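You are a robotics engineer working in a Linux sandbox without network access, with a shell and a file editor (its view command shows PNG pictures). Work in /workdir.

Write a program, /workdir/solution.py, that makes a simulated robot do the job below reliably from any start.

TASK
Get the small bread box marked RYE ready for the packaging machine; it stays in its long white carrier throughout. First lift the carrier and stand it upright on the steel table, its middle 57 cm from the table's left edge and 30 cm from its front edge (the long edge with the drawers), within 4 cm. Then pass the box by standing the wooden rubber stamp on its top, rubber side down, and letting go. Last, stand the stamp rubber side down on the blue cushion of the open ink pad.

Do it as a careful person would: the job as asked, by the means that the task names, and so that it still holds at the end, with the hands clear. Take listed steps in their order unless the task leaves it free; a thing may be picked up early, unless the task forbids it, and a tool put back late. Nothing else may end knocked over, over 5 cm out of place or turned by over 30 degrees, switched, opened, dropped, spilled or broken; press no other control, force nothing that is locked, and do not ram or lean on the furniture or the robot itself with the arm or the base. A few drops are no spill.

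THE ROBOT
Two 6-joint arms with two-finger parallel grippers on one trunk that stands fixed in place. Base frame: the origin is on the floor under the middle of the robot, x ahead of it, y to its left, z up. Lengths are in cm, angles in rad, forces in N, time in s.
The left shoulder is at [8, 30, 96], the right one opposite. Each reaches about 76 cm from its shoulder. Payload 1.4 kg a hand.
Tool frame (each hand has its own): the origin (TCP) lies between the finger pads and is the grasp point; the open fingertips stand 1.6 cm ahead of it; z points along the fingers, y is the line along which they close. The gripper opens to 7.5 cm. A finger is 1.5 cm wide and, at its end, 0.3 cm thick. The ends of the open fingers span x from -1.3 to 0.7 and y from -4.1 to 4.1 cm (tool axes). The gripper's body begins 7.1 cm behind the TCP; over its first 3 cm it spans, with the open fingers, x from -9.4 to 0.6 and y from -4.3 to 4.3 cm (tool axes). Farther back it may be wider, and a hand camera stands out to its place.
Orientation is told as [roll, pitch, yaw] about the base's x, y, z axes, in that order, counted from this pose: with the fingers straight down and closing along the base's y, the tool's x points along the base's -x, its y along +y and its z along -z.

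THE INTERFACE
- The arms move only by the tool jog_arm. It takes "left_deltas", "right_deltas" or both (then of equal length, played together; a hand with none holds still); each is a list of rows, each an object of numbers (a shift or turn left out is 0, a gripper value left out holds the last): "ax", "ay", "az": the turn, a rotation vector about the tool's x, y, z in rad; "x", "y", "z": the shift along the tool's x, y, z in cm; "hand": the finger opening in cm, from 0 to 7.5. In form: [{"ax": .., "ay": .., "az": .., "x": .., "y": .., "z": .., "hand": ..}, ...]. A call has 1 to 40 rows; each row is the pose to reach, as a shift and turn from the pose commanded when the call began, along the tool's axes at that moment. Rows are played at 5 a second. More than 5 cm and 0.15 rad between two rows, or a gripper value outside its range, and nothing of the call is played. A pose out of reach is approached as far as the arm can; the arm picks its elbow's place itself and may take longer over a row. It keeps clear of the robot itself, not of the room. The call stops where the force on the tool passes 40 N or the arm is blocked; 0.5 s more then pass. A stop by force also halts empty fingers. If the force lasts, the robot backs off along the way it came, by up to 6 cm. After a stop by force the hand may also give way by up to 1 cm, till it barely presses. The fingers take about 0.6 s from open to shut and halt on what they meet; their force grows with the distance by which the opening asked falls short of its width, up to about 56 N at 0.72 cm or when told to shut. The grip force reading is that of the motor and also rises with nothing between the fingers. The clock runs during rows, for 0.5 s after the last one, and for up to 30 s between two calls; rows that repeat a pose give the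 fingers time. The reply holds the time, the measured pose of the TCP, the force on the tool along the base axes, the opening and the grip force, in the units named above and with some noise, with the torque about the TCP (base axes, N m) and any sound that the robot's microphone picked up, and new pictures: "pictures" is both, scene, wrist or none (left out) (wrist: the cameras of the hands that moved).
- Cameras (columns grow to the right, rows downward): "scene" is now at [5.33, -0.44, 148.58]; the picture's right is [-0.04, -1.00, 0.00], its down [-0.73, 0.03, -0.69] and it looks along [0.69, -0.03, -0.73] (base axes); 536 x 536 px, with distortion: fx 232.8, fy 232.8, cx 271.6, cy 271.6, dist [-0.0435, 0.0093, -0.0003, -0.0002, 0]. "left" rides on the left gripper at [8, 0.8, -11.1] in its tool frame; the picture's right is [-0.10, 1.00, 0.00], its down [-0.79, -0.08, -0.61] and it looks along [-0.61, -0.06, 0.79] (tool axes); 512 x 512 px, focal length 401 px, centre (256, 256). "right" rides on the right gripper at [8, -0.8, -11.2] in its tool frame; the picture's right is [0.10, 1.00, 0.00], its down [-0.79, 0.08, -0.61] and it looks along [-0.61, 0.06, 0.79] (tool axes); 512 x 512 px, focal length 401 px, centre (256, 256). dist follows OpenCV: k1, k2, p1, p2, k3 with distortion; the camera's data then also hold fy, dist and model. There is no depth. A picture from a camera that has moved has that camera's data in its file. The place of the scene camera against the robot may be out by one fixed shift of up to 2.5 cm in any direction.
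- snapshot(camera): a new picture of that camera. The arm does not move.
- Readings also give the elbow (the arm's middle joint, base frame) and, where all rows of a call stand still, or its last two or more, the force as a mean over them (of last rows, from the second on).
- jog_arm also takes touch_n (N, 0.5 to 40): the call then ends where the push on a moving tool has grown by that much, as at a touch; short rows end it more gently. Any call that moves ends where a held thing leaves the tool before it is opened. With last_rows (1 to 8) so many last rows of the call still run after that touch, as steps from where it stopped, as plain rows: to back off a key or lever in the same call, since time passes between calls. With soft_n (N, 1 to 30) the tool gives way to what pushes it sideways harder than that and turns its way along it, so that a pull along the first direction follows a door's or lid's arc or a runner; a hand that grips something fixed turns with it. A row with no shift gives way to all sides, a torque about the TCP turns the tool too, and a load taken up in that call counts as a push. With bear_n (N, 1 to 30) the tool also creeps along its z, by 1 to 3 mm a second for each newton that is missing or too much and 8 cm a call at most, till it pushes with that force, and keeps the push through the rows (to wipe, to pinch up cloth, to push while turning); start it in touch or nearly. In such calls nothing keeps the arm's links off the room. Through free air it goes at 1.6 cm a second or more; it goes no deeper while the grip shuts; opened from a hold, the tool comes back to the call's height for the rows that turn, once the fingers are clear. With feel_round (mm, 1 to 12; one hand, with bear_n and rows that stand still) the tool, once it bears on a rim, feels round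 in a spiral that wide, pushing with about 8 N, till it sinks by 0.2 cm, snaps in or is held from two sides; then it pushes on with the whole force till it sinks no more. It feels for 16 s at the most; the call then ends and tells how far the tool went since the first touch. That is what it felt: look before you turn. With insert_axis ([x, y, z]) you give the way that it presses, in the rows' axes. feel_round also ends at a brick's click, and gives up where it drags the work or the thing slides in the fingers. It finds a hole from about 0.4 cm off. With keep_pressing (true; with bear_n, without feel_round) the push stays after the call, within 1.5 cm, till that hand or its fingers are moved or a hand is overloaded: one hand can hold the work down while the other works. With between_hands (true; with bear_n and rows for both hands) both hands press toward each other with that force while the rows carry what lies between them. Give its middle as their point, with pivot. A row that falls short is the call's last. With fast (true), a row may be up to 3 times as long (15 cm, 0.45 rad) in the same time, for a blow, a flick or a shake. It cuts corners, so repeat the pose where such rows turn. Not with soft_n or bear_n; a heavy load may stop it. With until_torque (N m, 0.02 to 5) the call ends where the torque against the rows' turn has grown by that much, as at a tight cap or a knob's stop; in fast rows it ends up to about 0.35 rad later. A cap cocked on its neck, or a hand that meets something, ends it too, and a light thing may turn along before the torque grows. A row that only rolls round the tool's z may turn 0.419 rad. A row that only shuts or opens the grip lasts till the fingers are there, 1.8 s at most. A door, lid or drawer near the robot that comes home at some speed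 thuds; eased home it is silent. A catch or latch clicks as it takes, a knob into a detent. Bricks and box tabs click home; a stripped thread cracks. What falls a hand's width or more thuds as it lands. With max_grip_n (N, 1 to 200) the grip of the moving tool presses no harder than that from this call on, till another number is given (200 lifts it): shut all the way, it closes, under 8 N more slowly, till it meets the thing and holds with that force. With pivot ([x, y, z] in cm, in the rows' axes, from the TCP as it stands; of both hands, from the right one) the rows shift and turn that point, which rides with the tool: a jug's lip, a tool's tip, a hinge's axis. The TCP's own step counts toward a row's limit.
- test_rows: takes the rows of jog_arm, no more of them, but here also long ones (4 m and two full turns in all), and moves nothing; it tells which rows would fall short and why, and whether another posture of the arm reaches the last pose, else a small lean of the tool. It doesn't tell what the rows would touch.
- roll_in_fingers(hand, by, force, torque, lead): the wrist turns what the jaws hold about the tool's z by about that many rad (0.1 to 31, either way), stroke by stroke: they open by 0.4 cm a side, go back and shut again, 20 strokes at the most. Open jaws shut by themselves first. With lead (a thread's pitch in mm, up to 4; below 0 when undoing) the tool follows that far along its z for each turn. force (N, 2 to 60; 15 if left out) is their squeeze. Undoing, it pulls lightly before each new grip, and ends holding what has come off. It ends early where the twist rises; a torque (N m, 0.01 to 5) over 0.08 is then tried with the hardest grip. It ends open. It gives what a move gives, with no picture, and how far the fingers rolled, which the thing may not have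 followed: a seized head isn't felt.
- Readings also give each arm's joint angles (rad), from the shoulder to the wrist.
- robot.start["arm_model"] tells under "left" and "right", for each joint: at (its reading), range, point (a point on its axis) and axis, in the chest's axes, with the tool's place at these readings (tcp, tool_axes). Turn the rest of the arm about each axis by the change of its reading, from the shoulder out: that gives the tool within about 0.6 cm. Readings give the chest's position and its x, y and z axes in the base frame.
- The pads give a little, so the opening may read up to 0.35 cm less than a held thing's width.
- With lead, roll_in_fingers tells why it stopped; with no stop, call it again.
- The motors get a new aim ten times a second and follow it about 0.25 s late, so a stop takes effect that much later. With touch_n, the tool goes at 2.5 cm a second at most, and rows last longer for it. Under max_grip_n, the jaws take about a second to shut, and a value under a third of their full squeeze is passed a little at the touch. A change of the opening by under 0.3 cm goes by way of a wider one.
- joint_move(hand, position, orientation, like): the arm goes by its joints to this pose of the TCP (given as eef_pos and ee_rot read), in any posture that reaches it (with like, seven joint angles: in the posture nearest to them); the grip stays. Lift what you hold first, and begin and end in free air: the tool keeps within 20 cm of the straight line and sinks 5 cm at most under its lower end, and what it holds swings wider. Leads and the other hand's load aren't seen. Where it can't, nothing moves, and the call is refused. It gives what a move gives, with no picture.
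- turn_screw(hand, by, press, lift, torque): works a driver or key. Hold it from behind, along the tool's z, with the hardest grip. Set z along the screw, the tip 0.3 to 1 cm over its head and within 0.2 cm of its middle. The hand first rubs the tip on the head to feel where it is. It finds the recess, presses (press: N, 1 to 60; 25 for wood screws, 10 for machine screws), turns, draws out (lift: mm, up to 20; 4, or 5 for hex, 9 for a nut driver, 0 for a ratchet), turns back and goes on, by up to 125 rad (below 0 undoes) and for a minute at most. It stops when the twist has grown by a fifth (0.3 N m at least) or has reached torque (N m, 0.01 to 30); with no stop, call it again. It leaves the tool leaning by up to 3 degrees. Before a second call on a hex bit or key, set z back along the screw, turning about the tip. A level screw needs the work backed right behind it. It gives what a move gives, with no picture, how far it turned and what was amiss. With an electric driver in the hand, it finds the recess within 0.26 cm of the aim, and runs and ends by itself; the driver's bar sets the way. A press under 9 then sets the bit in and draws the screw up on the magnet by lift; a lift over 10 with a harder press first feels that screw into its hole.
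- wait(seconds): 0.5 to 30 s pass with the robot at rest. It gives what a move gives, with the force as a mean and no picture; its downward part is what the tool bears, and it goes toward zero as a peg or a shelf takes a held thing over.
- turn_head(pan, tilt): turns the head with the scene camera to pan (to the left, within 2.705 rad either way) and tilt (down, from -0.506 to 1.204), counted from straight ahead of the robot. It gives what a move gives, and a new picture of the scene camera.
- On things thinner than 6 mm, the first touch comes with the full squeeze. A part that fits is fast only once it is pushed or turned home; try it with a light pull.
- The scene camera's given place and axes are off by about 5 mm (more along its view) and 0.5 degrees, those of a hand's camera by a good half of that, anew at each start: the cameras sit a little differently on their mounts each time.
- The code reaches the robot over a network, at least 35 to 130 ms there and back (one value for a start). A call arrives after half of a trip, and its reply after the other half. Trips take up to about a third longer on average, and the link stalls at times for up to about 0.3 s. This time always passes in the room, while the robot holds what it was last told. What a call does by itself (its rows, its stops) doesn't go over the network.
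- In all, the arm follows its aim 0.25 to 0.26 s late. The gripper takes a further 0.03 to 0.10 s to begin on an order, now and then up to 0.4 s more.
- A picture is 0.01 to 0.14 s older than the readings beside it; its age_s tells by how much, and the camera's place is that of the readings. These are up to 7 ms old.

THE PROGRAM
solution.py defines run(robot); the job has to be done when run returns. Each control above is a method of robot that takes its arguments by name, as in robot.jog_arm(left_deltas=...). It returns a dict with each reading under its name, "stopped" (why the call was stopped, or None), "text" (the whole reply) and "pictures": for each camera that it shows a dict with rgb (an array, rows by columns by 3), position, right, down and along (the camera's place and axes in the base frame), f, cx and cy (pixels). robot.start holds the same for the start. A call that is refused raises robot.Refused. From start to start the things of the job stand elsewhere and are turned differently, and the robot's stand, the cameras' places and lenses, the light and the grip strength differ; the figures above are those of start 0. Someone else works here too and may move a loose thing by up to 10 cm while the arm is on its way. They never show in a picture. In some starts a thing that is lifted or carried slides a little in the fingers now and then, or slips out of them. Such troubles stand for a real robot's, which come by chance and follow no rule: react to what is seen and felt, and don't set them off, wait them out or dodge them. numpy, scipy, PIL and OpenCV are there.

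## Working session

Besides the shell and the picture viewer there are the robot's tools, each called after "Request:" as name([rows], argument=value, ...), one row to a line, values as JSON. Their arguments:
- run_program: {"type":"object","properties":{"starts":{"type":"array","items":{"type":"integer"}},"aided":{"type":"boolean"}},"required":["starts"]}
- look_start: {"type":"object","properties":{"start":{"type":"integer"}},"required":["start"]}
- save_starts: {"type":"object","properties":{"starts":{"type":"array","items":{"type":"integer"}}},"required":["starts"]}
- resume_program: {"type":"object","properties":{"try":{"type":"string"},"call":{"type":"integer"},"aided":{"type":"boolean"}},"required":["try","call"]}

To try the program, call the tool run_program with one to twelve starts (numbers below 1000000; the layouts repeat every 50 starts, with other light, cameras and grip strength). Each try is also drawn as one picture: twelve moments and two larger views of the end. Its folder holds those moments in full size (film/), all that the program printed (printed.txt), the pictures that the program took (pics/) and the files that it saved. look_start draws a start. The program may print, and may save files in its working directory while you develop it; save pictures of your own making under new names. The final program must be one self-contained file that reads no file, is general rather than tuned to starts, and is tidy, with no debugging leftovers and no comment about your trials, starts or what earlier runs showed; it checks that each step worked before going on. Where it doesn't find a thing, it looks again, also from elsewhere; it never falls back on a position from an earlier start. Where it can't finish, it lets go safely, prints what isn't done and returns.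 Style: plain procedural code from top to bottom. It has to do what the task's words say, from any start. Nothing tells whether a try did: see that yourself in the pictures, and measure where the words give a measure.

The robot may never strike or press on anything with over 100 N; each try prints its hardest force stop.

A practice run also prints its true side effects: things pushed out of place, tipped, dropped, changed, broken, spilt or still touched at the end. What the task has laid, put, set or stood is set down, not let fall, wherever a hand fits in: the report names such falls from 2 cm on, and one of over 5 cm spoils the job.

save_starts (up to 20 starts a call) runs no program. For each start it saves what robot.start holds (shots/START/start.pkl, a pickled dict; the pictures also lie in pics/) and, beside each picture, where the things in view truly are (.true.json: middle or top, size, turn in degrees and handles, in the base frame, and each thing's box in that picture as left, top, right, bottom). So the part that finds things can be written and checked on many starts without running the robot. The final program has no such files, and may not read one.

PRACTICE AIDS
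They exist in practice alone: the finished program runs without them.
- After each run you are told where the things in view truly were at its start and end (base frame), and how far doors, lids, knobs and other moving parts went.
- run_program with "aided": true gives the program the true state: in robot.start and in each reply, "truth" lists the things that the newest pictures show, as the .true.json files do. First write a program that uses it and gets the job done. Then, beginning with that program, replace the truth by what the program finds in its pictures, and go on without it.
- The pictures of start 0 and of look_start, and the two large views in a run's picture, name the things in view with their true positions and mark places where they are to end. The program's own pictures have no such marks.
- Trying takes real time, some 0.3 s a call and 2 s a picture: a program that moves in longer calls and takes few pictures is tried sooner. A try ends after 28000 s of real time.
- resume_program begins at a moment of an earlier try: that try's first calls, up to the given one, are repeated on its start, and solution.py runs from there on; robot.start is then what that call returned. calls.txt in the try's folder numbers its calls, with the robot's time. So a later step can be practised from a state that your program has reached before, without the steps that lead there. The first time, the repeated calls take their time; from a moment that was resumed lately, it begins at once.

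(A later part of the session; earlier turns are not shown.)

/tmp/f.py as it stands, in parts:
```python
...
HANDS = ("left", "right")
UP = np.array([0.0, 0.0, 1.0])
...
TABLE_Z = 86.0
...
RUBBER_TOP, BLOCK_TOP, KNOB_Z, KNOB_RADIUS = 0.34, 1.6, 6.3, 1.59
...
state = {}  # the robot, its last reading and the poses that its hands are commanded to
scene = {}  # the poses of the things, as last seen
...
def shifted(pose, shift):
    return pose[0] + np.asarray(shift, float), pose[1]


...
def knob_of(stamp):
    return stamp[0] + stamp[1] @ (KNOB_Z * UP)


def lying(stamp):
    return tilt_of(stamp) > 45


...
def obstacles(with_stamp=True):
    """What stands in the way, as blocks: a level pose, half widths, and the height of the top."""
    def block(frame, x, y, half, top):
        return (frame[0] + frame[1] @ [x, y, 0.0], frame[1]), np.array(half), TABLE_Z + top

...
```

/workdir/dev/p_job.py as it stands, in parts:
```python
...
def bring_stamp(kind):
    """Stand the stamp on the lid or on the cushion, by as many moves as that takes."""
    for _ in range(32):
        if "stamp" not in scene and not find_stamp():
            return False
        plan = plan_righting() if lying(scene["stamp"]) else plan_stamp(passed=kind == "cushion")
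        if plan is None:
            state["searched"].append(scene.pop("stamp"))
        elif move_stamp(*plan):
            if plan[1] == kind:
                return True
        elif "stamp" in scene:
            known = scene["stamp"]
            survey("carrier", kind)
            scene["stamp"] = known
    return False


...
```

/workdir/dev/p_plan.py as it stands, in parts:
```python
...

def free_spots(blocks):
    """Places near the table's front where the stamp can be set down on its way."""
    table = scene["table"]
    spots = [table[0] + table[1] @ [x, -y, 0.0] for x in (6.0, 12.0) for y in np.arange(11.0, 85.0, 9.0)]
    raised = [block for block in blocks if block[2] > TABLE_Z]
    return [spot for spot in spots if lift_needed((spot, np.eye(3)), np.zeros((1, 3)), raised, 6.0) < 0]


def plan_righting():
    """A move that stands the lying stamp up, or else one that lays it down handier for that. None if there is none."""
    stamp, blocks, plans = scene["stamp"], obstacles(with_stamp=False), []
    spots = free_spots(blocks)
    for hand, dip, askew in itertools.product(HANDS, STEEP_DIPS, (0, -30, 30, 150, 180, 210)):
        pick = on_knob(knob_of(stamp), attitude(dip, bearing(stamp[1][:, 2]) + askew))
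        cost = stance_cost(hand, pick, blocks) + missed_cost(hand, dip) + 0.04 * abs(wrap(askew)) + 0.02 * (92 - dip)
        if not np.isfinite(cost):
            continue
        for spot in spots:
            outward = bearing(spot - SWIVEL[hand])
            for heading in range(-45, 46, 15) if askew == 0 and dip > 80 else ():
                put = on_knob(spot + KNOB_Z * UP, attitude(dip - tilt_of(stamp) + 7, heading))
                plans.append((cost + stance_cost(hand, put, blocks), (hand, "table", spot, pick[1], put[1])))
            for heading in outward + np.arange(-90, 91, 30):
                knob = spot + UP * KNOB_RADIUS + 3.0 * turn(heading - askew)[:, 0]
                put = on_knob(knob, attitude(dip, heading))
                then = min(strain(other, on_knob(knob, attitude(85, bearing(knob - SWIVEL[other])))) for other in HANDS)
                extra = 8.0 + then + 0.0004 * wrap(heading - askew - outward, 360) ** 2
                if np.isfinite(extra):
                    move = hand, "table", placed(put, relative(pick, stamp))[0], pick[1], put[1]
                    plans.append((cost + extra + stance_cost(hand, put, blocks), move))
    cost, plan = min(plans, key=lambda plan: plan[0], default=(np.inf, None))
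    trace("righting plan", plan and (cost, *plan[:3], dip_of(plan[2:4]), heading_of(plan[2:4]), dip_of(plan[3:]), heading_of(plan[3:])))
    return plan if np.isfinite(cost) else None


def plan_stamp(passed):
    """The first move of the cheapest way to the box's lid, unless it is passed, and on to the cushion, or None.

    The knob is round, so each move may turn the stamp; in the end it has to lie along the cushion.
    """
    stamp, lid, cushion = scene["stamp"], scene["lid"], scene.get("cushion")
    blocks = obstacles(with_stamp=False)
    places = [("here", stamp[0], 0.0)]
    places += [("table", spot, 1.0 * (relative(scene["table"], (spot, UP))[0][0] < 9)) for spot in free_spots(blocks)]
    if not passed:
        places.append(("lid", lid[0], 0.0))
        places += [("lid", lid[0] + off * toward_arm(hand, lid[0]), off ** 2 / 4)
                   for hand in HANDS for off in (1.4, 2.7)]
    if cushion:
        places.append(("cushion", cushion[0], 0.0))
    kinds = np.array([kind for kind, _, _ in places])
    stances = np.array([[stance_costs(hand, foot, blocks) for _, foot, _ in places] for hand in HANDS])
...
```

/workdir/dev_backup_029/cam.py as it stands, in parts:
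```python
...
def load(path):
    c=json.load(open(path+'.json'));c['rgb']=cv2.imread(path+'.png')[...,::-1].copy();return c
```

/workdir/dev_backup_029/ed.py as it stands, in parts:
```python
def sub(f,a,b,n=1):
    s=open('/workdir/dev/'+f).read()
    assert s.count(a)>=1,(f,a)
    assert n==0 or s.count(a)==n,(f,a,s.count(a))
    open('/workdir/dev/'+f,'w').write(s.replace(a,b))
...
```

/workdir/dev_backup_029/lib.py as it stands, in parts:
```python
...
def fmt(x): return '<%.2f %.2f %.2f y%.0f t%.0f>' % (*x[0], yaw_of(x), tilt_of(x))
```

```bash
cd /workdir/dev; cat t_right.py x5.py exp.sh final.py p_dbg.py ed.py lib.py
```

```text
from lib import *
state.update(missed=[],searched=[],reads_high=dict.fromkeys(HANDS,1.0));rng=np.random.default_rng(int(sys.argv[1]))
for k in map(int,sys.argv[2:]):
    t=json.load(open('../shots/%d/pics/000_scene.true.json'%k));t=t if isinstance(t,list) else t['things']
    T={x['name']+('T' if 'top' in x else ''):x for x in t}
    if not all(n in T for n in ('ink padT','rubber stamp')): continue
    P=lambda n,z:(np.r_[(T[n].get('centre') or T[n]['top'])[:2],z],turn(T[n].get('yaw',0)))
    scene.clear();scene.update(table=(np.array(T['buffer tableT']['top'])+[-39,71,0],np.eye(3)),carrier=P('walled loaf carrier',86),cushion=P('ink padT',87.4),stamp=P('rubber stamp',86),boxes=[P(n,86) for n in('small white bread box','bread block') if n in T])
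    end,g=plan_carry();scene['carrier']=end;scene['lid']=(end[0]+LID_IN_CARRIER,end[1])
    for trial in range(3):
        while 1:
            p=scene['table'][0]+[rng.uniform(5,22),-rng.uniform(15,65),0]
            if lift_needed((p,np.eye(3)),np.zeros((1,3)),[b for b in obstacles(False) if b[2]>86],4)<0: break
        rest=[ON_ITS_SIDE,ON_ITS_END][rng.integers(2)];scene['stamp']=placed((p,turn(rng.uniform(0,360))),rest)
        out='%2d %s dir %.0f t%.0f:'%(k,p[:2].round(),bearing(scene['stamp'][1][:,2]),tilt_of(scene['stamp']));t0=time.time()
        for n in range(5):
            p=plan_righting()
            if p is None: out+=' NONE';break
            out+=' %s %s d%.0f>%.0f h%.0f>%.0f |'%(p[0][0],p[2][:2].round(),dip_of((0,p[3])),dip_of((0,p[4])),heading_of((0,p[3])),heading_of((0,p[4])))
            scene['stamp']=(p[2],p[4]@p[3].T@scene['stamp'][1])
            if not lying(scene['stamp']): out+=' UP';break
        print(out,'%.0fs'%(time.time()-t0))

_follow = follow; _carry = carry_stamp; FAKE = {'n': 0}
def carry_stamp(hand, held, goal, margin):
    global follow
    rng = np.random.default_rng(int(abs(LOG[0][1]['left_eef_pos'][0] * 1000 + LOG[0][1]['right_force'][0] * 77 + LOG[0][1]['left_force'][1] * 1300)))
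    which, share = rng.integers(2), rng.uniform(0.1, 0.75)
    FAKE['n'] += 1
    if FAKE['n'] - 1 != which:
        return _carry(hand, held, goal, margin)
    def cut(paths, **options):
        global follow
        follow = _follow
        path = paths[hand]; marks = np.cumsum([0] + [np.linalg.norm(a[0] - b[0]) for a, b in zip(path, path[1:])])
        _follow({hand: path[:max(int(np.searchsorted(marks, share * marks[-1])), 2)]}, **options)
        trace('FAKE drop', (which, share)); set_jaws([hand], 7.0); set_jaws([hand], 0.0)
        return False
    follow = cut
    return _carry(hand, held, goal, margin)
cd /workdir/dev; cat p_head.py p_geo.py p_see.py p_find.py p_move.py p_plan.py p_job.py p_dbg.py $1 > ../solution.py
"""final.py [out]: the parts without their debugging lines"""
import re,sys,ast
src=''.join(open('/workdir/dev/%s.py'%p).read() for p in 'p_head p_geo p_see p_find p_move p_plan p_job'.split())
src=''.join(l for l in src.splitlines(True) if not re.match(r'\s*(if DEBUG:|trace\()',l))
assert 'DEBUG' not in src and 'trace' not in src
tree=ast.parse(src)
for n,l in enumerate(src.splitlines(),1):
    if len(l)>120: print('long',n,len(l))
names=[n.id for n in ast.walk(tree) if isinstance(n,ast.Name) and isinstance(n.ctx,ast.Load)]
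for node in tree.body:
    defs=[node.name] if isinstance(node,ast.FunctionDef) else [n.id for n in ast.walk(node) if isinstance(n,ast.Name) and isinstance(n.ctx,ast.Store)] if isinstance(node,ast.Assign) else []
    for d in defs:
        if d not in names and d!='run': print('unused',d)
    if isinstance(node,ast.FunctionDef):
        loc={n.id for n in ast.walk(node) if isinstance(n,ast.Name) and isinstance(n.ctx,ast.Store)}|{a.arg for n in ast.walk(node) if isinstance(n,ast.arguments) for a in n.args}
        use={n.id for n in ast.walk(node) if isinstance(n,ast.Name) and isinstance(n.ctx,ast.Load)}
        if loc-use-{'_'}: print('unused local',node.name,loc-use-{'_'})
open(sys.argv[1] if len(sys.argv)>1 else '/workdir/solution.py','w').write(src);print(len(src.splitlines()),'lines')


# ---------------------------------------------------------------- development only
import pickle, traceback
DEBUG = 0
LOG, TRACE, TRUTH, LINES = [], [], {}, []
def fmt(x):
    if isinstance(x, dict): return '{' + ', '.join('%s: %s' % (k, fmt(v)) for k, v in x.items()) + '}'
    if isinstance(x, tuple) and len(x) == 2 and getattr(x[1], 'shape', 0) == (3, 3):
        return '<%.1f %.1f %.1f y%.0f t%.0f>' % (*x[0], yaw_of(x), tilt_of(x))
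    if isinstance(x, (tuple, list)): return '(' + ', '.join(map(fmt, x)) + ')'
    if isinstance(x, np.ndarray): return str(x.round(2).tolist())
    if isinstance(x, (float, np.floating)): return '%.2f' % x
    return str(x)
def trace(name, value):
    TRACE.append((len(LOG) - 1, name, pickle.loads(pickle.dumps(value)))); LINES.append('>> %s %s' % (name, fmt(value)))
class Spy:
    def __init__(self, robot):
        self.robot = robot; self.start = robot.start; self.Refused = robot.Refused
        self.note('start', {}, robot.start)
    def note(self, name, kw, r):
        LOG.append((name, {k: v for k, v in r.items() if k != 'pictures'}, list(r.get('pictures') or {}), dict(state.get('aim', {}))))
        n = len(LOG) - 1
        if name == 'jog_arm':
            for h in HANDS:
                if h + '_deltas' in kw:
                    R = from_readings(r[h + '_ee_rot'])
                    LINES.append('#%d %s %s dip %.0f hd %.0f q %.2f Fz %.0f w %.2f t %.0f' % (n, h[0], fmt(np.round(r[h + '_eef_pos'], 1)), np.degrees(np.arcsin(-R[2, 2])), bearing(np.cross(R[:, 1], UP)), r[h + '_joint angles'][3], r[h + '_force'][2], r[h + '_gripper_width'], r['clock']))
        elif name != 'start':
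            LINES.append('#%d %s %s' % (n, name, list(kw.values())))
        for l in r['text'].split('\n'):
            if not l.startswith(('clock', 'left_', 'right_', 'chest', 'head', 'stops so far', 'taken')) and 'joints allow' not in l: LINES.append('   TEXT ' + l[:170])
        for t in r.get('truth', []):
            key = t['name'] + ('T' if 'top' in t else '')
            if key in ('walled loaf carrier', 'rubber stamp', 'ink padT', 'small white bread box', 'bread block'):
                now = (t.get('centre') or t['top'], t.get('yaw'), t.get('tilt'))
                if TRUTH.get(key) != now: LINES.append('      = %s %s y%s t%s' % (key, *now))
                TRUTH[key] = now
    def __getattr__(self, name):
        def call(**kw):
            r = getattr(self.robot, name)(**kw); self.note(name, kw, r); return r
        return call
_run = run
def run(robot):
    try: _run(Spy(robot))
    except Exception:
        LINES.append(traceback.format_exc()); print('CRASH', traceback.format_exc()[-400:])
    finally:
        pickle.dump(LOG, open('log.pkl', 'wb')); pickle.dump(TRACE, open('trace.pkl', 'wb')); open('log.txt', 'w').write('\n'.join(LINES) + '\n')
def sub(f,a,b,n=1):
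    s=open('/workdir/dev/'+f).read()
    assert s.count(a)>=1,(f,a)
    assert n==0 or s.count(a)==n,(f,a,s.count(a))
    open('/workdir/dev/'+f,'w').write(s.replace(a,b))
def func(f,name,new):
    import re
    s=open('/workdir/dev/'+f).read()
    m=re.search(r'^def %s\(.*?(?=\n\n\n|\n*\Z)'%name,s,re.S|re.M)
    assert m,(f,name)
    new=new.strip('\n')
    open('/workdir/dev/'+f,'w').write(s[:m.start()]+new+s[m.end():] if new else s[:m.start()-3]+s[m.end():])
import os,glob,json,pickle,time,sys
D=os.path.dirname(os.path.abspath(__file__))
for _f in ('p_head','p_geo','p_see','p_find','p_move','p_plan','p_job'):
    if os.path.exists(D+'/'+_f+'.py'): exec(compile(open(D+'/'+_f+'.py').read(),_f+'.py','exec'))
def shot(path):
    c=json.load(open(path+'.json'));c['rgb']=cv2.imread(path+'.png')[...,::-1].copy();return c
def frames(run):
    """(index, camera, path, reading, truth dict so far)"""
    L=pickle.load(open(run+'/log.pkl','rb'));files=sorted(glob.glob(run+'/pics/*.png'))
    groups={}
    for f in files: groups.setdefault(os.path.basename(f)[:3],[]).append(f[:-4])
    keys=sorted(groups);k=0;T={};last=None;out=[]
    for i,(name,r,pics,aim) in enumerate(L):
        if 'left_eef_pos' in r: last=r
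        now={t['name']+('T' if 'top' in t else ''):t for t in r.get('truth',[])}
        T=dict(T,**now)
        if pics:
            g=groups[keys[k]];k+=1
            for cam in pics:
                p=[f for f in g if f.endswith(cam)]
                if p: out.append((i,cam,p[0],last,T,now))
    return out
def draw(im,px,col=(0,255,0),z=1):
    for u,v in px.reshape(-1,2): cv2.circle(im,(int((u+.5)*z*16-8),int((v+.5)*z*16-8)),16,col,-1,cv2.LINE_AA,4)
def sheet(ims,cols,out=D+'/m.png'):
    ims=list(ims)
    while len(ims)%cols: ims.append(ims[0]*0)
    cv2.imwrite(out,np.vstack([np.hstack(ims[i:i+cols]) for i in range(0,len(ims),cols)]))
def crop(s,px,size=300,label='',flip=True,pad=1.25,more=()):
    c=(px.max(0)+px.min(0))/2;h=max((px.max(0)-px.min(0)).max()*pad/2,12);z=size/(2*h);sg=-1 if flip else 1
    M=np.array([[sg*z,0,size/2-sg*z*c[0]],[0,sg*z,size/2-sg*z*c[1]]])
    im=cv2.warpAffine(s['rgb'][...,::-1].copy(),M,(size,size),flags=cv2.INTER_CUBIC)
    draw(im,px@M[:,:2].T+M[:,2])
    for m in more: draw(im,m@M[:,:2].T+M[:,2],(255,0,255))
    for i,l in enumerate(label.split('\n')): cv2.putText(im,l,(3,13+14*i),0,.42,(0,0,0),3); cv2.putText(im,l,(3,13+14*i),0,.42,(0,255,255),1)
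    return im
DEBUG=int(os.environ.get('DEBUG',0))
def trace(*a): pass
def rundir(n): return sorted(glob.glob('/workdir/runs/%03d_*'%int(n)))[0] if str(n).isdigit() else n
def events(run):
    """trace entries with the latest picture: (call, name, value, frame)"""
    F=frames(run);out=[]
    for i,name,val in pickle.load(open(run+'/trace.pkl','rb')):
        f=[x for x in F if x[0]<=i]
        out.append((i,name,val,f[-1] if f else None))
    return out
def fmt(x): return '<%.2f %.2f %.2f y%.0f t%.0f>' % (*x[0], yaw_of(x), tilt_of(x))
```

```bash
cd /workdir/dev; python3 final.py; cp -r /workdir/dev /workdir/dev_backup_034 2>/dev/null; ls /workdir; for r in 034_start83 034_start89 030_start201; do echo == $r; grep -n "survey\|plan\|FAKE\|rubber stamp" ../runs/$r/log.txt | tail -14 | cut -c1-330; done
```

```text
1516 lines
__pycache__
dev
dev_backup_018
dev_backup_026
dev_backup_029
dev_backup_034
final_031.py
pics
runs
shots
solution.py
start0
== 034_start83
99:      = rubber stamp [41.0, 23.7, 89.9] y-95.0 t0
101:      = rubber stamp [40.8, 23.4, 91.1] y-95.0 t2
105:      = rubber stamp [44.3, 6.7, 98.5] y-107.0 t1
106:>> FAKE drop (0, 0.33)
108:      = rubber stamp [48.9, 4.5, 87.6] y-69.0 t89
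115:>> survey {carrier: <61.2 -15.9 86.0 y-1 t0>, lid: <61.8 -15.5 97.5 y-1 t0>, cushion: <56.2 32.4 87.4 y128 t0>, boxes: (<71.9 35.5 86.0 y-1 t0>), stamp: <48.0 3.3 86.0 y22 t0>}
116:>> stamp plan (right, lid, [61.77, -15.46, 97.5], 35, 10, 20, 10.77)
125:>> survey {carrier: <61.2 -15.9 86.0 y-1 t0>, lid: <61.8 -15.5 97.5 y-1 t0>, cushion: <56.1 32.4 87.4 y128 t0>, boxes: (<71.9 35.5 86.0 y-2 t0>, <70.7 -50.1 86.0 y1 t0>)}
126:>> righting plan None
131:>> survey {carrier: <61.2 -15.9 86.0 y-1 t0>, lid: <61.8 -15.5 97.5 y-1 t0>, cushion: <56.2 32.4 87.4 y128 t0>, boxes: (<72.0 35.5 86.0 y-1 t0>, <70.8 -50.1 86.0 y2 t0>)}
132:>> stamp plan (right, lid, [61.78, -15.46, 97.5], 35, 0, 20, 10.28)
147:>> survey {carrier: <61.3 -15.9 86.0 y-1 t0>, lid: <61.8 -15.4 97.5 y-2 t0>, cushion: <56.2 32.3 87.4 y129 t0>, boxes: (<72.0 35.5 86.0 y-2 t0>, <70.8 -50.1 86.0 y1 t0>)}
148:>> stamp plan (left, table, [42.97, -15.15, 86.0], 35, 0, -50, 12.77)
160:>> survey {carrier: <61.2 -15.9 86.0 y-1 t0>, lid: <61.8 -15.4 97.5 y-1 t0>, cushion: <56.2 32.4 87.4 y129 t0>, boxes: (<72.0 35.5 86.0 y-1 t0>, <71.0 -51.2 86.0 y12 t0>)}
== 034_start89
156:      = rubber stamp [67.0, -14.8, 101.4] y-166.0 t1
158:      = rubber stamp [66.8, -14.8, 103.8] y-166.0 t1
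162:      = rubber stamp [52.5, -8.0, 105.1] y-148.0 t2
163:>> FAKE drop (1, 0.45)
166:      = rubber stamp [55.9, -6.9, 89.9] y-118.0 t0
173:>> survey {carrier: <66.4 -15.1 86.0 y-0 t0>, lid: <67.3 -14.8 97.5 y0 t0>, cushion: <50.6 16.5 87.4 y90 t0>, boxes: (<71.9 26.9 86.0 y-3 t0>, <76.0 -49.7 86.0 y-2 t0>), stamp: <57.2 -7.3 86.0 y50 t0>}
175:>> survey {carrier: <66.4 -15.1 86.0 y-0 t0>, lid: <67.2 -14.8 97.5 y0 t0>, cushion: <50.6 16.6 87.4 y90 t0>, boxes: (<71.9 26.9 86.0 y-3 t0>, <76.0 -49.7 86.0 y-1 t0>), stamp: <81.4 23.2 86.0 y12 t0>}
180:>> survey {carrier: <66.4 -15.1 86.0 y-0 t0>, lid: <67.3 -14.8 97.5 y0 t0>, cushion: <50.6 16.6 87.4 y90 t0>, boxes: (<71.9 26.9 86.0 y-3 t0>, <76.0 -49.6 86.0 y1 t0>)}
181:>> stamp plan (right, cushion, [50.58, 16.55, 87.4], 26, -10, 80, 5.84)
196:>> survey {carrier: <66.5 -15.1 86.0 y0 t0>, lid: <67.2 -14.9 97.5 y-0 t0>, cushion: <50.4 16.0 87.4 y90 t0>, boxes: (<71.8 26.8 86.0 y-3 t0>)}
197:>> stamp plan (left, table, [48.38, -4.57, 86.0], 35, -20, -40, 6.12)
203:>> survey {carrier: <66.5 -15.1 86.0 y0 t0>, lid: <67.2 -14.8 97.5 y0 t0>, cushion: <50.5 16.0 87.4 y90 t0>, boxes: (<71.8 26.9 86.0 y-3 t0>, <75.9 -49.6 86.0 y-2 t0>)}
204:>> righting plan None
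209:>> survey {carrier: <66.5 -15.2 86.0 y-0 t0>, lid: <67.2 -14.9 97.5 y0 t0>, cushion: <50.5 16.0 87.4 y90 t0>, boxes: (<71.8 26.9 86.0 y-3 t0>, <75.9 -49.6 86.0 y-3 t0>)}
== 030_start201
163:>> stamp plan (right, lid, [76.57, -14.33, 97.5], 4, 10, 10, 37.27)
172:>> survey {carrier: <78.6 -14.1 86.0 y8 t0>, lid: <79.2 -13.7 97.5 y8 t0>, cushion: <72.5 24.9 87.4 y-2 t0>, boxes: (<86.4 26.6 86.0 y-2 t0>, <91.2 -50.4 86.0 y6 t0>)}
173:>> righting plan None
178:>> survey {carrier: <78.6 -14.1 86.0 y8 t0>, lid: <79.2 -13.7 97.5 y8 t0>, cushion: <72.5 24.9 87.4 y-2 t0>, boxes: (<86.3 26.6 86.0 y-2 t0>, <91.1 -50.4 86.0 y6 t0>)}
179:>> stamp plan (right, lid, [76.56, -14.33, 97.5], 4, 10, 10, 37.22)
188:>> survey {carrier: <78.6 -14.1 86.0 y8 t0>, lid: <79.2 -13.7 97.5 y8 t0>, cushion: <72.5 24.9 87.4 y-2 t0>, boxes: (<86.3 26.5 86.0 y-2 t0>, <91.0 -50.4 86.0 y7 t0>)}
189:>> righting plan None
194:>> survey {carrier: <78.6 -14.1 86.0 y8 t0>, lid: <79.2 -13.7 97.5 y8 t0>, cushion: <72.5 24.9 87.4 y-2 t0>, boxes: (<86.3 26.5 86.0 y-2 t0>, <90.6 -50.2 86.0 y23 t0>)}
195:>> stamp plan (right, lid, [76.57, -14.31, 97.5], 4, 10, 10, 37.33)
204:>> survey {carrier: <78.7 -14.1 86.0 y8 t0>, lid: <79.3 -13.8 97.5 y7 t0>, cushion: <72.6 24.9 87.4 y-2 t0>, boxes: (<86.6 26.6 86.0 y-2 t0>, <90.6 -50.3 86.0 y30 t0>)}
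205:>> righting plan None
210:>> survey {carrier: <78.6 -14.1 86.0 y8 t0>, lid: <79.2 -13.7 97.5 y7 t0>, cushion: <72.6 24.9 87.4 y-3 t0>, boxes: (<86.4 26.6 86.0 y-2 t0>, <90.6 -50.4 86.0 y32 t0>)}
211:>> stamp plan (right, lid, [76.6, -14.31, 97.5], 4, 10, 10, 37.47)
220:>> survey {carrier: <78.6 -14.1 86.0 y8 t0>, lid: <79.2 -13.7 97.5 y8 t0>, cushion: <72.5 24.9 87.4 y-2 t0>, boxes: (<86.4 26.6 86.0 y-2 t0>, <90.9 -50.3 86.0 y15 t0>)}
```

```bash
cd /workdir/dev; python3 - <<'E'
from ed import *
sub('p_plan.py','def plan_righting():','def plan_righting(blocks):')
sub('p_plan.py','''    stamp, blocks, plans = scene["stamp"], obstacles(with_stamp=False), []
    spots = free_spots(blocks)
''','''    stamp, spots, plans = scene["stamp"], free_spots(), []
''')
sub('p_plan.py','def free_spots(blocks):','def free_spots():')
sub('p_plan.py','raised = [block for block in blocks if block[2] > TABLE_Z]','raised = [block for block in obstacles(with_stamp=False) if block[2] > TABLE_Z]')
sub('p_plan.py','def plan_stamp(passed):','def plan_stamp(blocks, passed):')
sub('p_plan.py','''    blocks = obstacles(with_stamp=False)
    places = [("here"''','''    places = [("here"''')
sub('p_plan.py','for spot in free_spots(blocks)]','for spot in free_spots()]')
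s=open('p_plan.py').read()
s+='''

def plan_move(passed):
    """The stamp's next move, with less room for the hand only where the stamp is tight against something."""
    for leeway in (0.0, 1.2, 2.4):
        blocks = [(frame, half - leeway, top) for frame, half, top in obstacles(with_stamp=False)]
        plan = plan_righting(blocks) if lying(scene["stamp"]) else plan_stamp(blocks, passed)
        if plan:
            return plan
    return None
'''
open('p_plan.py','w').write(s)
sub('p_job.py','plan = plan_righting() if lying(scene["stamp"]) else plan_stamp(passed=kind == "cushion")','plan = plan_move(passed=kind == "cushion")')
E
cat > t_lee.py <<'E'
from lib import *
def trace(n,v): print('   ',n,v and [x.round(1) if hasattr(x,'round') else x for x in v])
for run,call,passed in (('034_start83',None,False),('034_start89',None,True),('030_start201',None,False)):
    TR=pickle.load(open('../runs/%s/trace.pkl'%run,'rb'))
    state.update(missed=[],searched=[],reads_high=dict.fromkeys(HANDS,1.0)); scene.clear()
    t=json.load(open('../shots/%d/pics/000_scene.true.json'%(int(run.split('start')[1])%50)));t=t if isinstance(t,list) else t['things']
    T={x['name']+('T' if 'top' in x else ''):x for x in t}
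    scene['table']=(np.array(T['buffer tableT']['top'])+[-39,71,0],np.eye(3))
    last=None;print(run)
    for i,n,v in TR:
        if n=='survey': scene.update(v)
        if n=='stamp first': last=v[0]
        if n=='righting plan' and v is None or (run.endswith('89') and n=='survey' and 'stamp' in v and abs(v['stamp'][0][0]-57.2)<.2):
            if n!='survey': scene['stamp']=shifted(last,-UP*(knob_of(last)[2]-KNOB_RADIUS-TABLE_Z))
            print(' ',i,fmt(scene['stamp']),knob_of(scene['stamp']).round(1),fmt(scene['carrier']));t0=time.time()
            plan_move(passed);print('   %.1fs'%(time.time()-t0));break
E
python3 t_lee.py
```

```text
Traceback (most recent call last):
  File "/workdir/dev/t_lee.py", line 6, in <module>
    t=json.load(open('../shots/%d/pics/000_scene.true.json'%(int(run.split('start')[1])%50)));t=t if isinstance(t,list) else t['things']
                ~~~~^^^^^^^^^^^^^^^^^^^^^^^^^^^^^^^^^^^^^^^^^^^^^^^^^^^^^^^^^^^^^^^^^^^^^^^^
FileNotFoundError: [Errno 2] No such file or directory: '../shots/33/pics/000_scene.true.json'
```

```bash
cd /workdir/dev; python3 - <<'E'
s=open('t_lee.py').read()
a=s.index("    t=json.load");b=s.index("    last=None")
s=s[:a]+"""    L=pickle.load(open('../runs/%s/log.pkl'%run,'rb'))
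    top=[t['top'] for l in L for t in l[1].get('truth',[]) if t['name']=='buffer table' and 'top' in t][0]
    scene['table']=(np.array(top)+[-39,71,0],np.eye(3))
"""+s[b:]
open('t_lee.py','w').write(s)
E
python3 t_lee.py
```

```text
034_start83
  64 <45.84 2.24 89.31 y123 t106> [50.9  5.6 87.6] <61.24 -15.87 86.00 y-1 t0>
   0.3s
034_start89
  90 <57.16 -7.35 86.00 y50 t0> [57.2 -7.3 92.3] <66.43 -15.13 86.00 y-0 t0>
   4.0s
030_start201
  64 <65.19 6.77 89.45 y164 t107> [70.9  4.7 87.6] <78.62 -14.12 86.00 y8 t0>
   0.0s
```

```bash
cd /workdir/dev; sed -i 's/^def trace(n,v): /import lib\ndef trace(n,v): /' t_lee.py; sed -i 's/^for run,call/lib.trace=trace\nfor run,call/' t_lee.py; python3 t_lee.py; grep -n "stamp first\|rubber stamp" ../runs/034_start83/log.txt | sed -n 6,16p;  grep -n "stamp first\|rubber stamp" ../runs/030_start201/log.txt | tail -5
```

```text
034_start83
  64 <45.84 2.24 89.31 y123 t106> [50.9  5.6 87.6] <61.24 -15.87 86.00 y-1 t0>
    righting plan None
    righting plan [np.float64(12.5), 'left', 'table', array([34. , 22.8, 89.3]), 50.00000000000001, 3.546433477793705, 50.0, -44.47029410006588]
   0.3s
034_start89
  90 <57.16 -7.35 86.00 y50 t0> [57.2 -7.3 92.3] <66.43 -15.13 86.00 y-0 t0>
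    stamp plan ['right', 'cushion', array([50.6, 16.5, 87.4]), 30, np.int64(0), np.int64(40), np.float64(4.5)]
   3.9s
030_start201
  64 <65.19 6.77 89.45 y164 t107> [70.9  4.7 87.6] <78.62 -14.12 86.00 y8 t0>
    righting plan None
    righting plan None
    righting plan None
   0.0s
108:      = rubber stamp [48.9, 4.5, 87.6] y-69.0 t89
122:>> stamp first (<45.8 2.2 87.0 y123 t106>, 0.80)
138:>> stamp first (<57.0 -14.6 93.1 y93 t2>, 0.32)
141:>> stamp first (<56.1 -16.6 93.8 y96 t1>, 0.29)
151:>> stamp first (<63.0 38.2 91.0 y70 t3>, 0.45)
154:>> stamp first (<59.2 32.0 93.0 y132 t7>, 0.33)
153:>> stamp first (<68.5 -15.5 102.0 y97 t102>, 0.65)
169:>> stamp first (<68.6 -17.3 102.2 y109 t103>, 0.66)
185:>> stamp first (<68.8 -17.4 102.2 y114 t103>, 0.66)
201:>> stamp first (<68.6 -15.3 101.9 y96 t102>, 0.65)
217:>> stamp first (<68.9 -17.2 101.9 y108 t95>, 0.65)
```

```bash
cd /workdir/dev; sed -i 's/plan_righting()/plan_move(False)/' t_right.py; bash exp.sh x5.py; python3 -c "import ast;ast.parse(open('/workdir/solution.py').read())"
```

```text
(no output)
```

Request:
run_program(starts=[83,89,102,113,124,135,156,167], aided=true)

```text
start 83: the program ran to its end; ended at 236 s after 136 calls; force stops 0; side effects: none; picture: runs/035_start83/film.png
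truly, at the start (base frame, cm): walled loaf carrier middle [44.5, -5.2, 92.9], turned 0.0 degrees; buffer table top [70.0, -29.0, 86.0], turned -90.0 degrees; rubber stamp middle [40.9, 23.8, 89.9], turned -95.0 degrees; small rye bread box middle [45.0, -5.1, 92.0], turned -90.0 degrees; ink pad top [56.5, 32.9, 87.4], turned 130.0 degrees; ink pad middle [53.7, 30.6, 86.8], turned 130.0 degrees; supply drawer middle [47.5, -64.0, 74.3], slid to 0.0 (shut 0.0, open 36.0); tool drawer middle [47.5, 6.0, 74.3], slid to 0.0 (shut 0.0, open 36.0); bread block middle [70.0, -50.0, 91.9]; small white bread box middle [72.0, 35.9, 91.5], turned -92.0 degrees; writing pad middle [70.0, -70.0, 86.4], turned -94.0 degrees
truly, at the end (base frame, cm): walled loaf carrier middle [61.1, -15.1, 92.9], turned -1.0 degrees; buffer table top [70.0, -29.0, 86.0], turned -90.0 degrees; rubber stamp middle [55.2, 32.3, 91.3], turned -50.0 degrees; small rye bread box middle [61.6, -15.0, 92.0], turned -91.0 degrees; ink pad top [56.5, 32.9, 87.4], turned 130.0 degrees; ink pad middle [53.7, 30.6, 86.8], turned 130.0 degrees; supply drawer middle [47.5, -64.0, 74.3], slid to 0.0 (shut 0.0, open 36.0)
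truly, parts that move: supply drawer slides from 0 (shut) to 360 (open) mm: 0 at the start, 0 to 0 on the way, 0 at the end; tool drawer slides from 0 (shut) to 360 (open) mm: 0 at the start, 0 to 0 on the way, 0 at the end; feed pusher slides from 0 (shut) to 1280 (open) mm: 0 at the start, 0 to 0 on the way, 0 at the end
Done.

start 89: the program ran to its end; ended at 225 s after 116 calls; force stops 0; side effects: none; picture: runs/035_start89/film.png
truly, at the start (base frame, cm): walled loaf carrier middle [42.0, -15.1, 92.9], turned 0.0 degrees; buffer table top [75.0, -29.0, 86.0], turned -90.0 degrees; rubber stamp middle [40.4, 23.0, 89.9], turned -156.0 degrees; small rye bread box middle [42.5, -15.0, 92.0], turned -90.0 degrees; ink pad top [49.9, 16.0, 87.4], turned -90.0 degrees; ink pad middle [53.5, 16.0, 86.8], turned -90.0 degrees; supply drawer middle [52.5, -64.0, 74.3], slid to 0.0 (shut 0.0, open 36.0); tool drawer middle [52.5, 6.0, 74.3], slid to 0.0 (shut 0.0, open 36.0); bread block middle [75.0, -50.0, 91.9]; small white bread box middle [69.5, 26.0, 91.5], turned -92.0 degrees
truly, at the end (base frame, cm): walled loaf carrier middle [65.8, -14.7, 92.9], turned 1.0 degrees; buffer table top [75.0, -29.0, 86.0], turned -90.0 degrees; rubber stamp middle [48.9, 15.0, 91.3], turned -92.0 degrees; small rye bread box middle [66.3, -14.6, 92.0], turned -89.0 degrees; ink pad top [49.9, 16.0, 87.4], turned -90.0 degrees
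truly, parts that move: supply drawer slides from 0 (shut) to 360 (open) mm: 0 at the start, 0 to 0 on the way, 0 at the end; tool drawer slides from 0 (shut) to 360 (open) mm: 0 at the start, 0 to 0 on the way, 0 at the end; feed pusher slides from 0 (shut) to 1280 (open) mm: 0 at the start, 0 to 0 on the way, 0 at the end
Done.

start 102: the program ran to its end; ended at 377 s after 190 calls; force stops 0; side effects: none; picture: runs/035_start102/film.png
truly, at the start (base frame, cm): walled loaf carrier middle [51.0, -15.1, 92.9], turned 0.0 degrees; buffer table top [80.0, -29.0, 86.0], turned -90.0 degrees; rubber stamp middle [43.5, 13.5, 89.9], turned -169.0 degrees; small rye bread box middle [51.5, -15.0, 92.0], turned -90.0 degrees; ink pad top [62.8, 23.0, 87.4], turned 41.0 degrees; ink pad middle [60.4, 25.7, 86.8], turned 41.0 degrees; tool drawer middle [57.5, 6.0, 74.3], slid to 0.0 (shut 0.0, open 36.0); small white bread box middle [78.5, 26.0, 91.5], turned -92.0 degrees
truly, at the end (base frame, cm): walled loaf carrier middle [70.6, -15.0, 92.9], turned 0.0 degrees; buffer table top [80.0, -29.0, 86.0], turned -90.0 degrees; rubber stamp middle [61.7, 22.3, 91.3], turned -141.0 degrees; small rye bread box middle [71.1, -14.9, 92.0], turned -90.0 degrees; ink pad top [62.8, 23.0, 87.4], turned 41.0 degrees
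truly, parts that move: tool drawer slides from 0 (shut) to 360 (open) mm: 0 at the start, 0 to 0 on the way, 0 at the end; supply drawer slides from 0 (shut) to 360 (open) mm: 0 at the start, 0 to 0 on the way, 0 at the end; feed pusher slides from 0 (shut) to 1280 (open) mm: 0 at the start, 0 to 0 on the way, 0 at the end
Done.

start 113: the program ran to its end; ended at 299 s after 140 calls; force stops 0; side effects: none; picture: runs/035_start113/film.png
truly, at the start (base frame, cm): walled loaf carrier middle [50.4, -25.1, 92.9], turned 0.0 degrees; buffer table top [80.0, -39.0, 86.0], turned -90.0 degrees; rubber stamp middle [46.0, 11.9, 89.9], turned -31.0 degrees; small rye bread box middle [50.9, -25.0, 92.0], turned -90.0 degrees; ink pad top [64.1, 6.8, 87.4], turned 16.0 degrees; ink pad middle [63.1, 10.3, 86.8], turned 16.0 degrees; tool drawer middle [57.5, -4.0, 74.3], slid to 0.0 (shut 0.0, open 36.0); small white bread box middle [77.9, 16.0, 91.5], turned -92.0 degrees
truly, at the end (base frame, cm): walled loaf carrier middle [70.2, -24.4, 92.9], turned 8.0 degrees; rubber stamp middle [62.1, 6.0, 91.3], turned 17.0 degrees; small rye bread box middle [70.7, -24.2, 92.0], turned -82.0 degrees; ink pad top [64.1, 6.8, 87.4], turned 16.0 degrees
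truly, parts that move: tool drawer slides from 0 (shut) to 360 (open) mm: 0 at the start, 0 to 0 on the way, 0 at the end; supply drawer slides from 0 (shut) to 360 (open) mm: 0 at the start, 0 to 0 on the way, 0 at the end; feed pusher slides from 0 (shut) to 1280 (open) mm: 0 at the start, 0 to 0 on the way, 0 at the end
Done.

start 124: the program ran to its end; ended at 310 s after 185 calls; force stops 0; side effects: none; picture: runs/035_start124/film.png
truly, at the start (base frame, cm): walled loaf carrier middle [49.5, -1.1, 92.9], turned 0.0 degrees; buffer table top [75.0, -24.0, 86.0], turned -90.0 degrees; rubber stamp middle [45.6, 36.4, 89.9], turned -77.0 degrees; small rye bread box middle [50.0, -1.0, 92.0], turned -90.0 degrees; ink pad top [60.9, 31.0, 87.4], turned 26.0 degrees; ink pad middle [59.3, 34.3, 86.8], turned 26.0 degrees; tool drawer middle [52.5, 11.0, 74.3], slid to 0.0 (shut 0.0, open 36.0); supply drawer middle [52.5, -59.0, 74.3], slid to 0.0 (shut 0.0, open 36.0); bread block middle [75.0, -45.0, 91.9]
truly, at the end (base frame, cm): walled loaf carrier middle [65.9, -10.7, 92.9], turned -1.0 degrees; buffer table top [75.0, -24.0, 86.0], turned -90.0 degrees; rubber stamp middle [59.6, 30.9, 91.3], turned -156.0 degrees; small rye bread box middle [66.3, -10.6, 92.0], turned -91.0 degrees; ink pad top [60.9, 31.0, 87.4], turned 26.0 degrees; ink pad middle [59.3, 34.3, 86.8], turned 26.0 degrees; supply drawer middle [52.5, -59.0, 74.3], slid to 0.0 (shut 0.0, open 36.0)
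truly, parts that move: tool drawer slides from 0 (shut) to 360 (open) mm: 0 at the start, 0 to 0 on the way, 0 at the end; supply drawer slides from 0 (shut) to 360 (open) mm: 0 at the start, 0 to 0 on the way, 0 at the end; feed pusher slides from 0 (shut) to 1280 (open) mm: 0 at the start, 0 to 0 on the way, 0 at the end
Done.

start 135: the program ran to its end; ended at 290 s after 157 calls; force stops 0; side effects: none; picture: runs/035_start135/film.png
truly, at the start (base frame, cm): walled loaf carrier middle [49.5, -4.0, 92.9], turned 0.0 degrees; buffer table top [75.0, -24.0, 86.0], turned -90.0 degrees; rubber stamp middle [45.5, 26.0, 89.9], turned -164.0 degrees; small rye bread box middle [50.0, -3.9, 92.0], turned -90.0 degrees; ink pad top [59.5, 36.4, 87.4], turned 96.0 degrees; ink pad middle [55.9, 36.0, 86.8], turned 96.0 degrees; tool drawer middle [52.5, 11.0, 74.3], slid to 0.0 (shut 0.0, open 36.0); supply drawer middle [52.5, -59.0, 74.3], slid to 0.0 (shut 0.0, open 36.0); bread block middle [75.0, -45.0, 91.9]
truly, at the end (base frame, cm): walled loaf carrier middle [65.6, -9.8, 92.9], turned -1.0 degrees; buffer table top [75.0, -24.0, 86.0], turned -90.0 degrees; rubber stamp middle [58.9, 36.4, 91.3], turned -84.0 degrees; small rye bread box middle [66.2, -9.6, 92.0], turned -91.0 degrees; ink pad top [59.5, 36.4, 87.4], turned 96.0 degrees; ink pad middle [55.9, 36.0, 86.8], turned 96.0 degrees; supply drawer middle [52.5, -59.0, 74.3], slid to 0.0 (shut 0.0, open 36.0)
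truly, parts that move: tool drawer slides from 0 (shut) to 360 (open) mm: 0 at the start, 0 to 0 on the way, 0 at the end; supply drawer slides from 0 (shut) to 360 (open) mm: 0 at the start, 0 to 0 on the way, 0 at the end; feed pusher slides from 0 (shut) to 1280 (open) mm: 0 at the start, 0 to 0 on the way, 0 at the end
Done.

start 156: the program ran to its end; ended at 299 s after 107 calls; force stops 0; side effects: stamp tipped; stamp was dropped, not set down; rubber stamp was let fall 13 cm into its place; picture: runs/035_start156/film.png
truly, at the start (base frame, cm): walled loaf carrier middle [49.5, 1.3, 92.9], turned 0.0 degrees; buffer table top [75.0, -19.0, 86.0], turned -90.0 degrees; rubber stamp middle [40.4, 36.4, 89.9], turned 103.0 degrees; small rye bread box middle [50.0, 1.4, 92.0], turned -90.0 degrees; tool drawer middle [52.5, 16.0, 74.3], slid to 0.0 (shut 0.0, open 36.0); supply drawer middle [52.5, -54.0, 74.3], slid to 0.0 (shut 0.0, open 36.0); ink pad middle [58.9, 38.7, 86.8], turned 91.0 degrees; bread block middle [75.0, -40.0, 91.9]
truly, at the end (base frame, cm): walled loaf carrier middle [65.6, -5.0, 92.9], turned 0.0 degrees; buffer table top [75.0, -19.0, 86.0], turned -90.0 degrees; rubber stamp middle [55.5, -17.2, 87.6], turned 49.0 degrees; small rye bread box middle [66.1, -4.9, 92.0], turned -90.0 degrees; ink pad top [62.5, 38.7, 87.4], turned 91.0 degrees; ink pad middle [58.9, 38.7, 86.8], turned 91.0 degrees; supply drawer middle [52.5, -54.0, 74.3], slid to 0.0 (shut 0.0, open 36.0)
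truly, parts that move: tool drawer slides from 0 (shut) to 360 (open) mm: 0 at the start, 0 to 0 on the way, 0 at the end; supply drawer slides from 0 (shut) to 360 (open) mm: 0 at the start, 0 to 0 on the way, 0 at the end; feed pusher slides from 0 (shut) to 1280 (open) mm: 0 at the start, 0 to 0 on the way, 0 at the end
Not done: standing the stamp on the ink pad

start 167: the program ran to its end; ended at 236 s after 82 calls; force stops 0; side effects: stamp tipped; stamp on the floor; stamp was dropped, not set down; picture: runs/035_start167/film.png
truly, at the start (base frame, cm): walled loaf carrier middle [54.5, -8.6, 92.9], turned 0.0 degrees; buffer table top [80.0, -29.0, 86.0], turned -90.0 degrees; rubber stamp middle [47.8, 29.6, 89.9], turned 83.0 degrees; small rye bread box middle [55.0, -8.5, 92.0], turned -90.0 degrees; ink pad top [62.0, 26.2, 87.4], turned -11.0 degrees; ink pad middle [62.7, 29.8, 86.8], turned -11.0 degrees; tool drawer middle [57.5, 6.0, 74.3], slid to 0.0 (shut 0.0, open 36.0); small white bread box middle [82.0, 32.5, 91.5], turned -92.0 degrees
truly, at the end (base frame, cm): walled loaf carrier middle [70.8, -15.2, 92.9], turned 0.0 degrees; buffer table top [80.0, -29.0, 86.0], turned -90.0 degrees; small rye bread box middle [71.3, -15.0, 92.0], turned -90.0 degrees; ink pad top [62.0, 26.2, 87.4], turned -11.0 degrees
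truly, parts that move: tool drawer slides from 0 (shut) to 360 (open) mm: 0 at the start, 0 to 0 on the way, 0 at the end; supply drawer slides from 0 (shut) to 360 (open) mm: 0 at the start, 0 to 0 on the way, 0 at the end; feed pusher slides from 0 (shut) to 1280 (open) mm: 0 at the start, 0 to 0 on the way, 0 at the end
Not done: passing the box; standing the stamp on the ink pad
```

```bash
cd /workdir/dev; for r in 035_start156 035_start167; do echo == $r; awk '/FAKE/{f=1} f' ../runs/$r/log.txt | grep -v "^#.* snapshot\|turn_head" | head -70 | cut -c1-260; done; grep -c "righting plan None" ../runs/035_*/log.txt
```

```text
== 035_start156
>> FAKE drop (1, 0.37)
#75 r [55.9, -8.8, 106.3] dip 23 hd 20 q 1.62 Fz 0 w 6.98 t 143
   TEXT heard: thud
      = rubber stamp [55.5, -17.2, 87.6] y49.0 t89
#76 r [56.0, -8.8, 106.6] dip 23 hd 20 q 1.62 Fz 1 w 0.00 t 146
#77 r [56.0, -8.8, 106.5] dip 23 hd 20 q 1.62 Fz 0 w 0.00 t 147
#78 r [56.0, -8.8, 106.5] dip 23 hd 20 q 1.62 Fz 0 w 7.50 t 149
#79 r [53.3, -9.8, 112.6] dip 24 hd 20 q 1.47 Fz -2 w 7.50 t 151
#80 r [28.2, -48.2, 110.0] dip 35 hd -25 q 1.98 Fz 0 w 7.50 t 154
>> survey {carrier: <65.4 -5.1 86.0 y-0 t0>, lid: <65.9 -4.9 97.5 y-0 t0>, cushion: <62.6 39.0 87.4 y91 t0>, boxes: (<77.9 42.8 86.0 y-2 t0>, <74.8 -39.9 86.0 y-3 t0>), stamp: <54.4 -16.5 86.0 y-41 t0>}
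>> stamp plan (right, table, [47.87, -3.91, 86.0], 35, 0, 50, 8.95)
#82 r [43.4, -16.8, 97.8] dip 40 hd 0 q 2.08 Fz -2 w 7.50 t 164
>> stamp first (<52.7 -14.2 88.0 y51 t89>, 0.81)
#84 r [28.1, -47.9, 109.8] dip 35 hd -25 q 2.00 Fz -5 w 7.50 t 176
>> survey {carrier: <65.4 -5.1 86.0 y-0 t0>, lid: <65.9 -4.9 97.5 y-0 t0>, cushion: <62.6 39.0 87.4 y91 t0>, boxes: (<77.9 42.8 86.0 y-2 t0>, <74.8 -39.9 86.0 y-4 t0>)}
>> righting plan None
>> righting plan None
>> righting plan None
>> survey {carrier: <65.4 -5.1 86.0 y-0 t0>, lid: <65.9 -4.9 97.5 y-0 t0>, cushion: <62.6 39.0 87.4 y91 t0>, boxes: (<77.9 42.8 86.0 y-2 t0>, <74.9 -39.9 86.0 y-3 t0>)}
>> stamp plan (right, table, [47.87, -3.91, 86.0], 30, 20, 40, 8.34)
#90 r [53.2, -10.0, 109.8] dip 40 hd 20 q 1.11 Fz -7 w 7.50 t 209
>> stamp first (<61.6 -11.5 94.8 y76 t5>, 0.37)
#92 r [49.7, -11.2, 112.2] dip 40 hd 20 q 1.18 Fz 4 w 7.50 t 220
>> stamp first (<60.4 -12.0 95.6 y81 t7>, 0.37)
#94 r [27.9, -48.0, 110.0] dip 35 hd -25 q 1.99 Fz 1 w 7.50 t 233
>> survey {carrier: <65.4 -5.1 86.0 y-0 t0>, lid: <65.9 -5.0 97.5 y-0 t0>, cushion: <62.6 39.1 87.4 y91 t0>, boxes: (<78.0 42.8 86.0 y-2 t0>, <74.7 -39.9 86.0 y-4 t0>)}
>> stamp plan (left, table, [47.96, 23.09, 86.0], 35, 10, -10, 6.12)
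#99 l [51.9, 37.3, 99.5] dip 40 hd 10 q 1.80 Fz -2 w 7.47 t 260
>> stamp first (<69.0 45.3 90.4 y21 t1>, 0.41)
#101 l [48.3, 36.6, 102.2] dip 40 hd 10 q 1.87 Fz 0 w 7.47 t 270
>> stamp first (<67.5 44.8 91.3 y21 t1>, 0.44)
#103 l [28.2, 48.1, 109.8] dip 35 hd 25 q 1.99 Fz 1 w 7.47 t 282
>> survey {carrier: <65.4 -5.1 86.0 y-0 t0>, lid: <65.8 -4.9 97.5 y-1 t0>, cushion: <62.6 39.1 87.4 y91 t0>, boxes: (<77.9 42.8 86.0 y-1 t0>, <74.8 -39.9 86.0 y-3 t0>)}
== 035_start167
>> FAKE drop (0, 0.62)
#51 l [48.1, 24.7, 95.2] dip 36 hd -4 q 2.19 Fz 0 w 7.02 t 82
   TEXT heard: thud, thud
      = rubber stamp [90.6, 5.3, 6.2] y93.0 t66
#52 l [48.1, 24.8, 95.3] dip 36 hd -4 q 2.19 Fz -1 w 0.00 t 85
      = rubber stamp [107.3, -3.5, 1.6] y-64.0 t89
#53 l [48.1, 24.8, 95.3] dip 36 hd -4 q 2.19 Fz -0 w 0.00 t 86
#54 l [48.1, 24.8, 95.3] dip 36 hd -4 q 2.19 Fz -1 w 7.48 t 88
#55 l [45.1, 25.0, 101.7] dip 36 hd -4 q 2.08 Fz -2 w 7.48 t 90
#56 l [27.8, 48.0, 109.9] dip 35 hd 25 q 1.99 Fz -3 w 7.48 t 93
>> survey {carrier: <71.1 -15.3 86.0 y-1 t0>, lid: <71.8 -15.0 97.5 y-1 t0>, cushion: <62.4 26.4 87.4 y171 t0>, boxes: (<82.7 32.7 86.0 y-2 t0>, <81.1 -50.5 86.0 y9 t0>), stamp: <84.3 40.0 86.0 y-15 t0>}
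>> survey {carrier: <71.1 -15.3 86.0 y-0 t0>, lid: <71.8 -15.0 97.5 y-2 t0>, cushion: <62.4 26.4 87.4 y171 t0>, boxes: (<83.3 32.9 86.0 y-4 t0>, <81.0 -50.5 86.0 y8 t0>)}
>> stamp plan (right, lid, [70.43, -15.27, 97.5], 18, 10, 10, 17.59)
#62 r [55.7, -18.0, 101.2] dip 43 hd 9 q 1.45 Fz -2 w 7.45 t 131
>> lid close <71.0 -14.6 85.8 y1 t1>
#64 r [58.4, -17.4, 110.0] dip 40 hd 10 q 0.91 Fz -4 w 7.45 t 134
>> stamp first (<62.4 -19.5 95.9 y59 t3>, 0.34)
#66 r [54.6, -18.3, 112.1] dip 40 hd 10 q 1.03 Fz 6 w 7.45 t 144
>> stamp first (<65.4 -20.5 94.8 y66 t9>, 0.34)
#68 r [28.1, -48.1, 110.3] dip 35 hd -25 q 1.97 Fz 2 w 7.45 t 157
>> survey {carrier: <71.1 -15.3 86.0 y-0 t0>, lid: <71.8 -15.1 97.5 y-1 t0>, cushion: <62.4 26.4 87.4 y171 t0>, boxes: (<83.0 32.8 86.0 y-3 t0>, <81.1 -50.6 86.0 y9 t0>), stamp: <97.0 30.8 86.0 y15 t0>}
>> survey {carrier: <71.1 -15.3 86.0 y-0 t0>, lid: <71.8 -15.0 97.5 y-2 t0>, cushion: <62.4 26.4 87.4 y171 t0>, boxes: (<82.7 32.7 86.0 y-3 t0>, <81.1 -50.6 86.0 y9 t0>)}
>> stamp plan (left, table, [47.2, -5.12, 86.0], 35, 0, -40, 20.31)
#74 l [51.2, 26.6, 99.4] dip 40 hd 0 q 1.86 Fz -4 w 7.48 t 194
>> stamp first (<65.6 31.1 91.3 y154 t4>, 0.36)
#76 l [47.5, 26.4, 102.0] dip 40 hd -0 q 1.92 Fz 3 w 7.48 t 205
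>> stamp first (<71.8 31.0 90.6 y44 t3>, 0.37)
#78 l [28.0, 47.9, 109.8] dip 35 hd 25 q 2.00 Fz -2 w 7.48 t 217
>> survey {carrier: <71.1 -15.3 86.0 y-1 t0>, lid: <71.8 -15.0 97.5 y-1 t0>, cushion: <62.4 26.4 87.4 y171 t0>, boxes: (<82.7 32.7 86.0 y-3 t0>, <81.0 -50.5 86.0 y11 t0>)}
../runs/035_start102/log.txt:0
../runs/035_start113/log.txt:0
../runs/035_start124/log.txt:0
../runs/035_start135/log.txt:0
../runs/035_start156/log.txt:3
../runs/035_start167/log.txt:0
../runs/035_start83/log.txt:0
../runs/035_start89/log.txt:0
```

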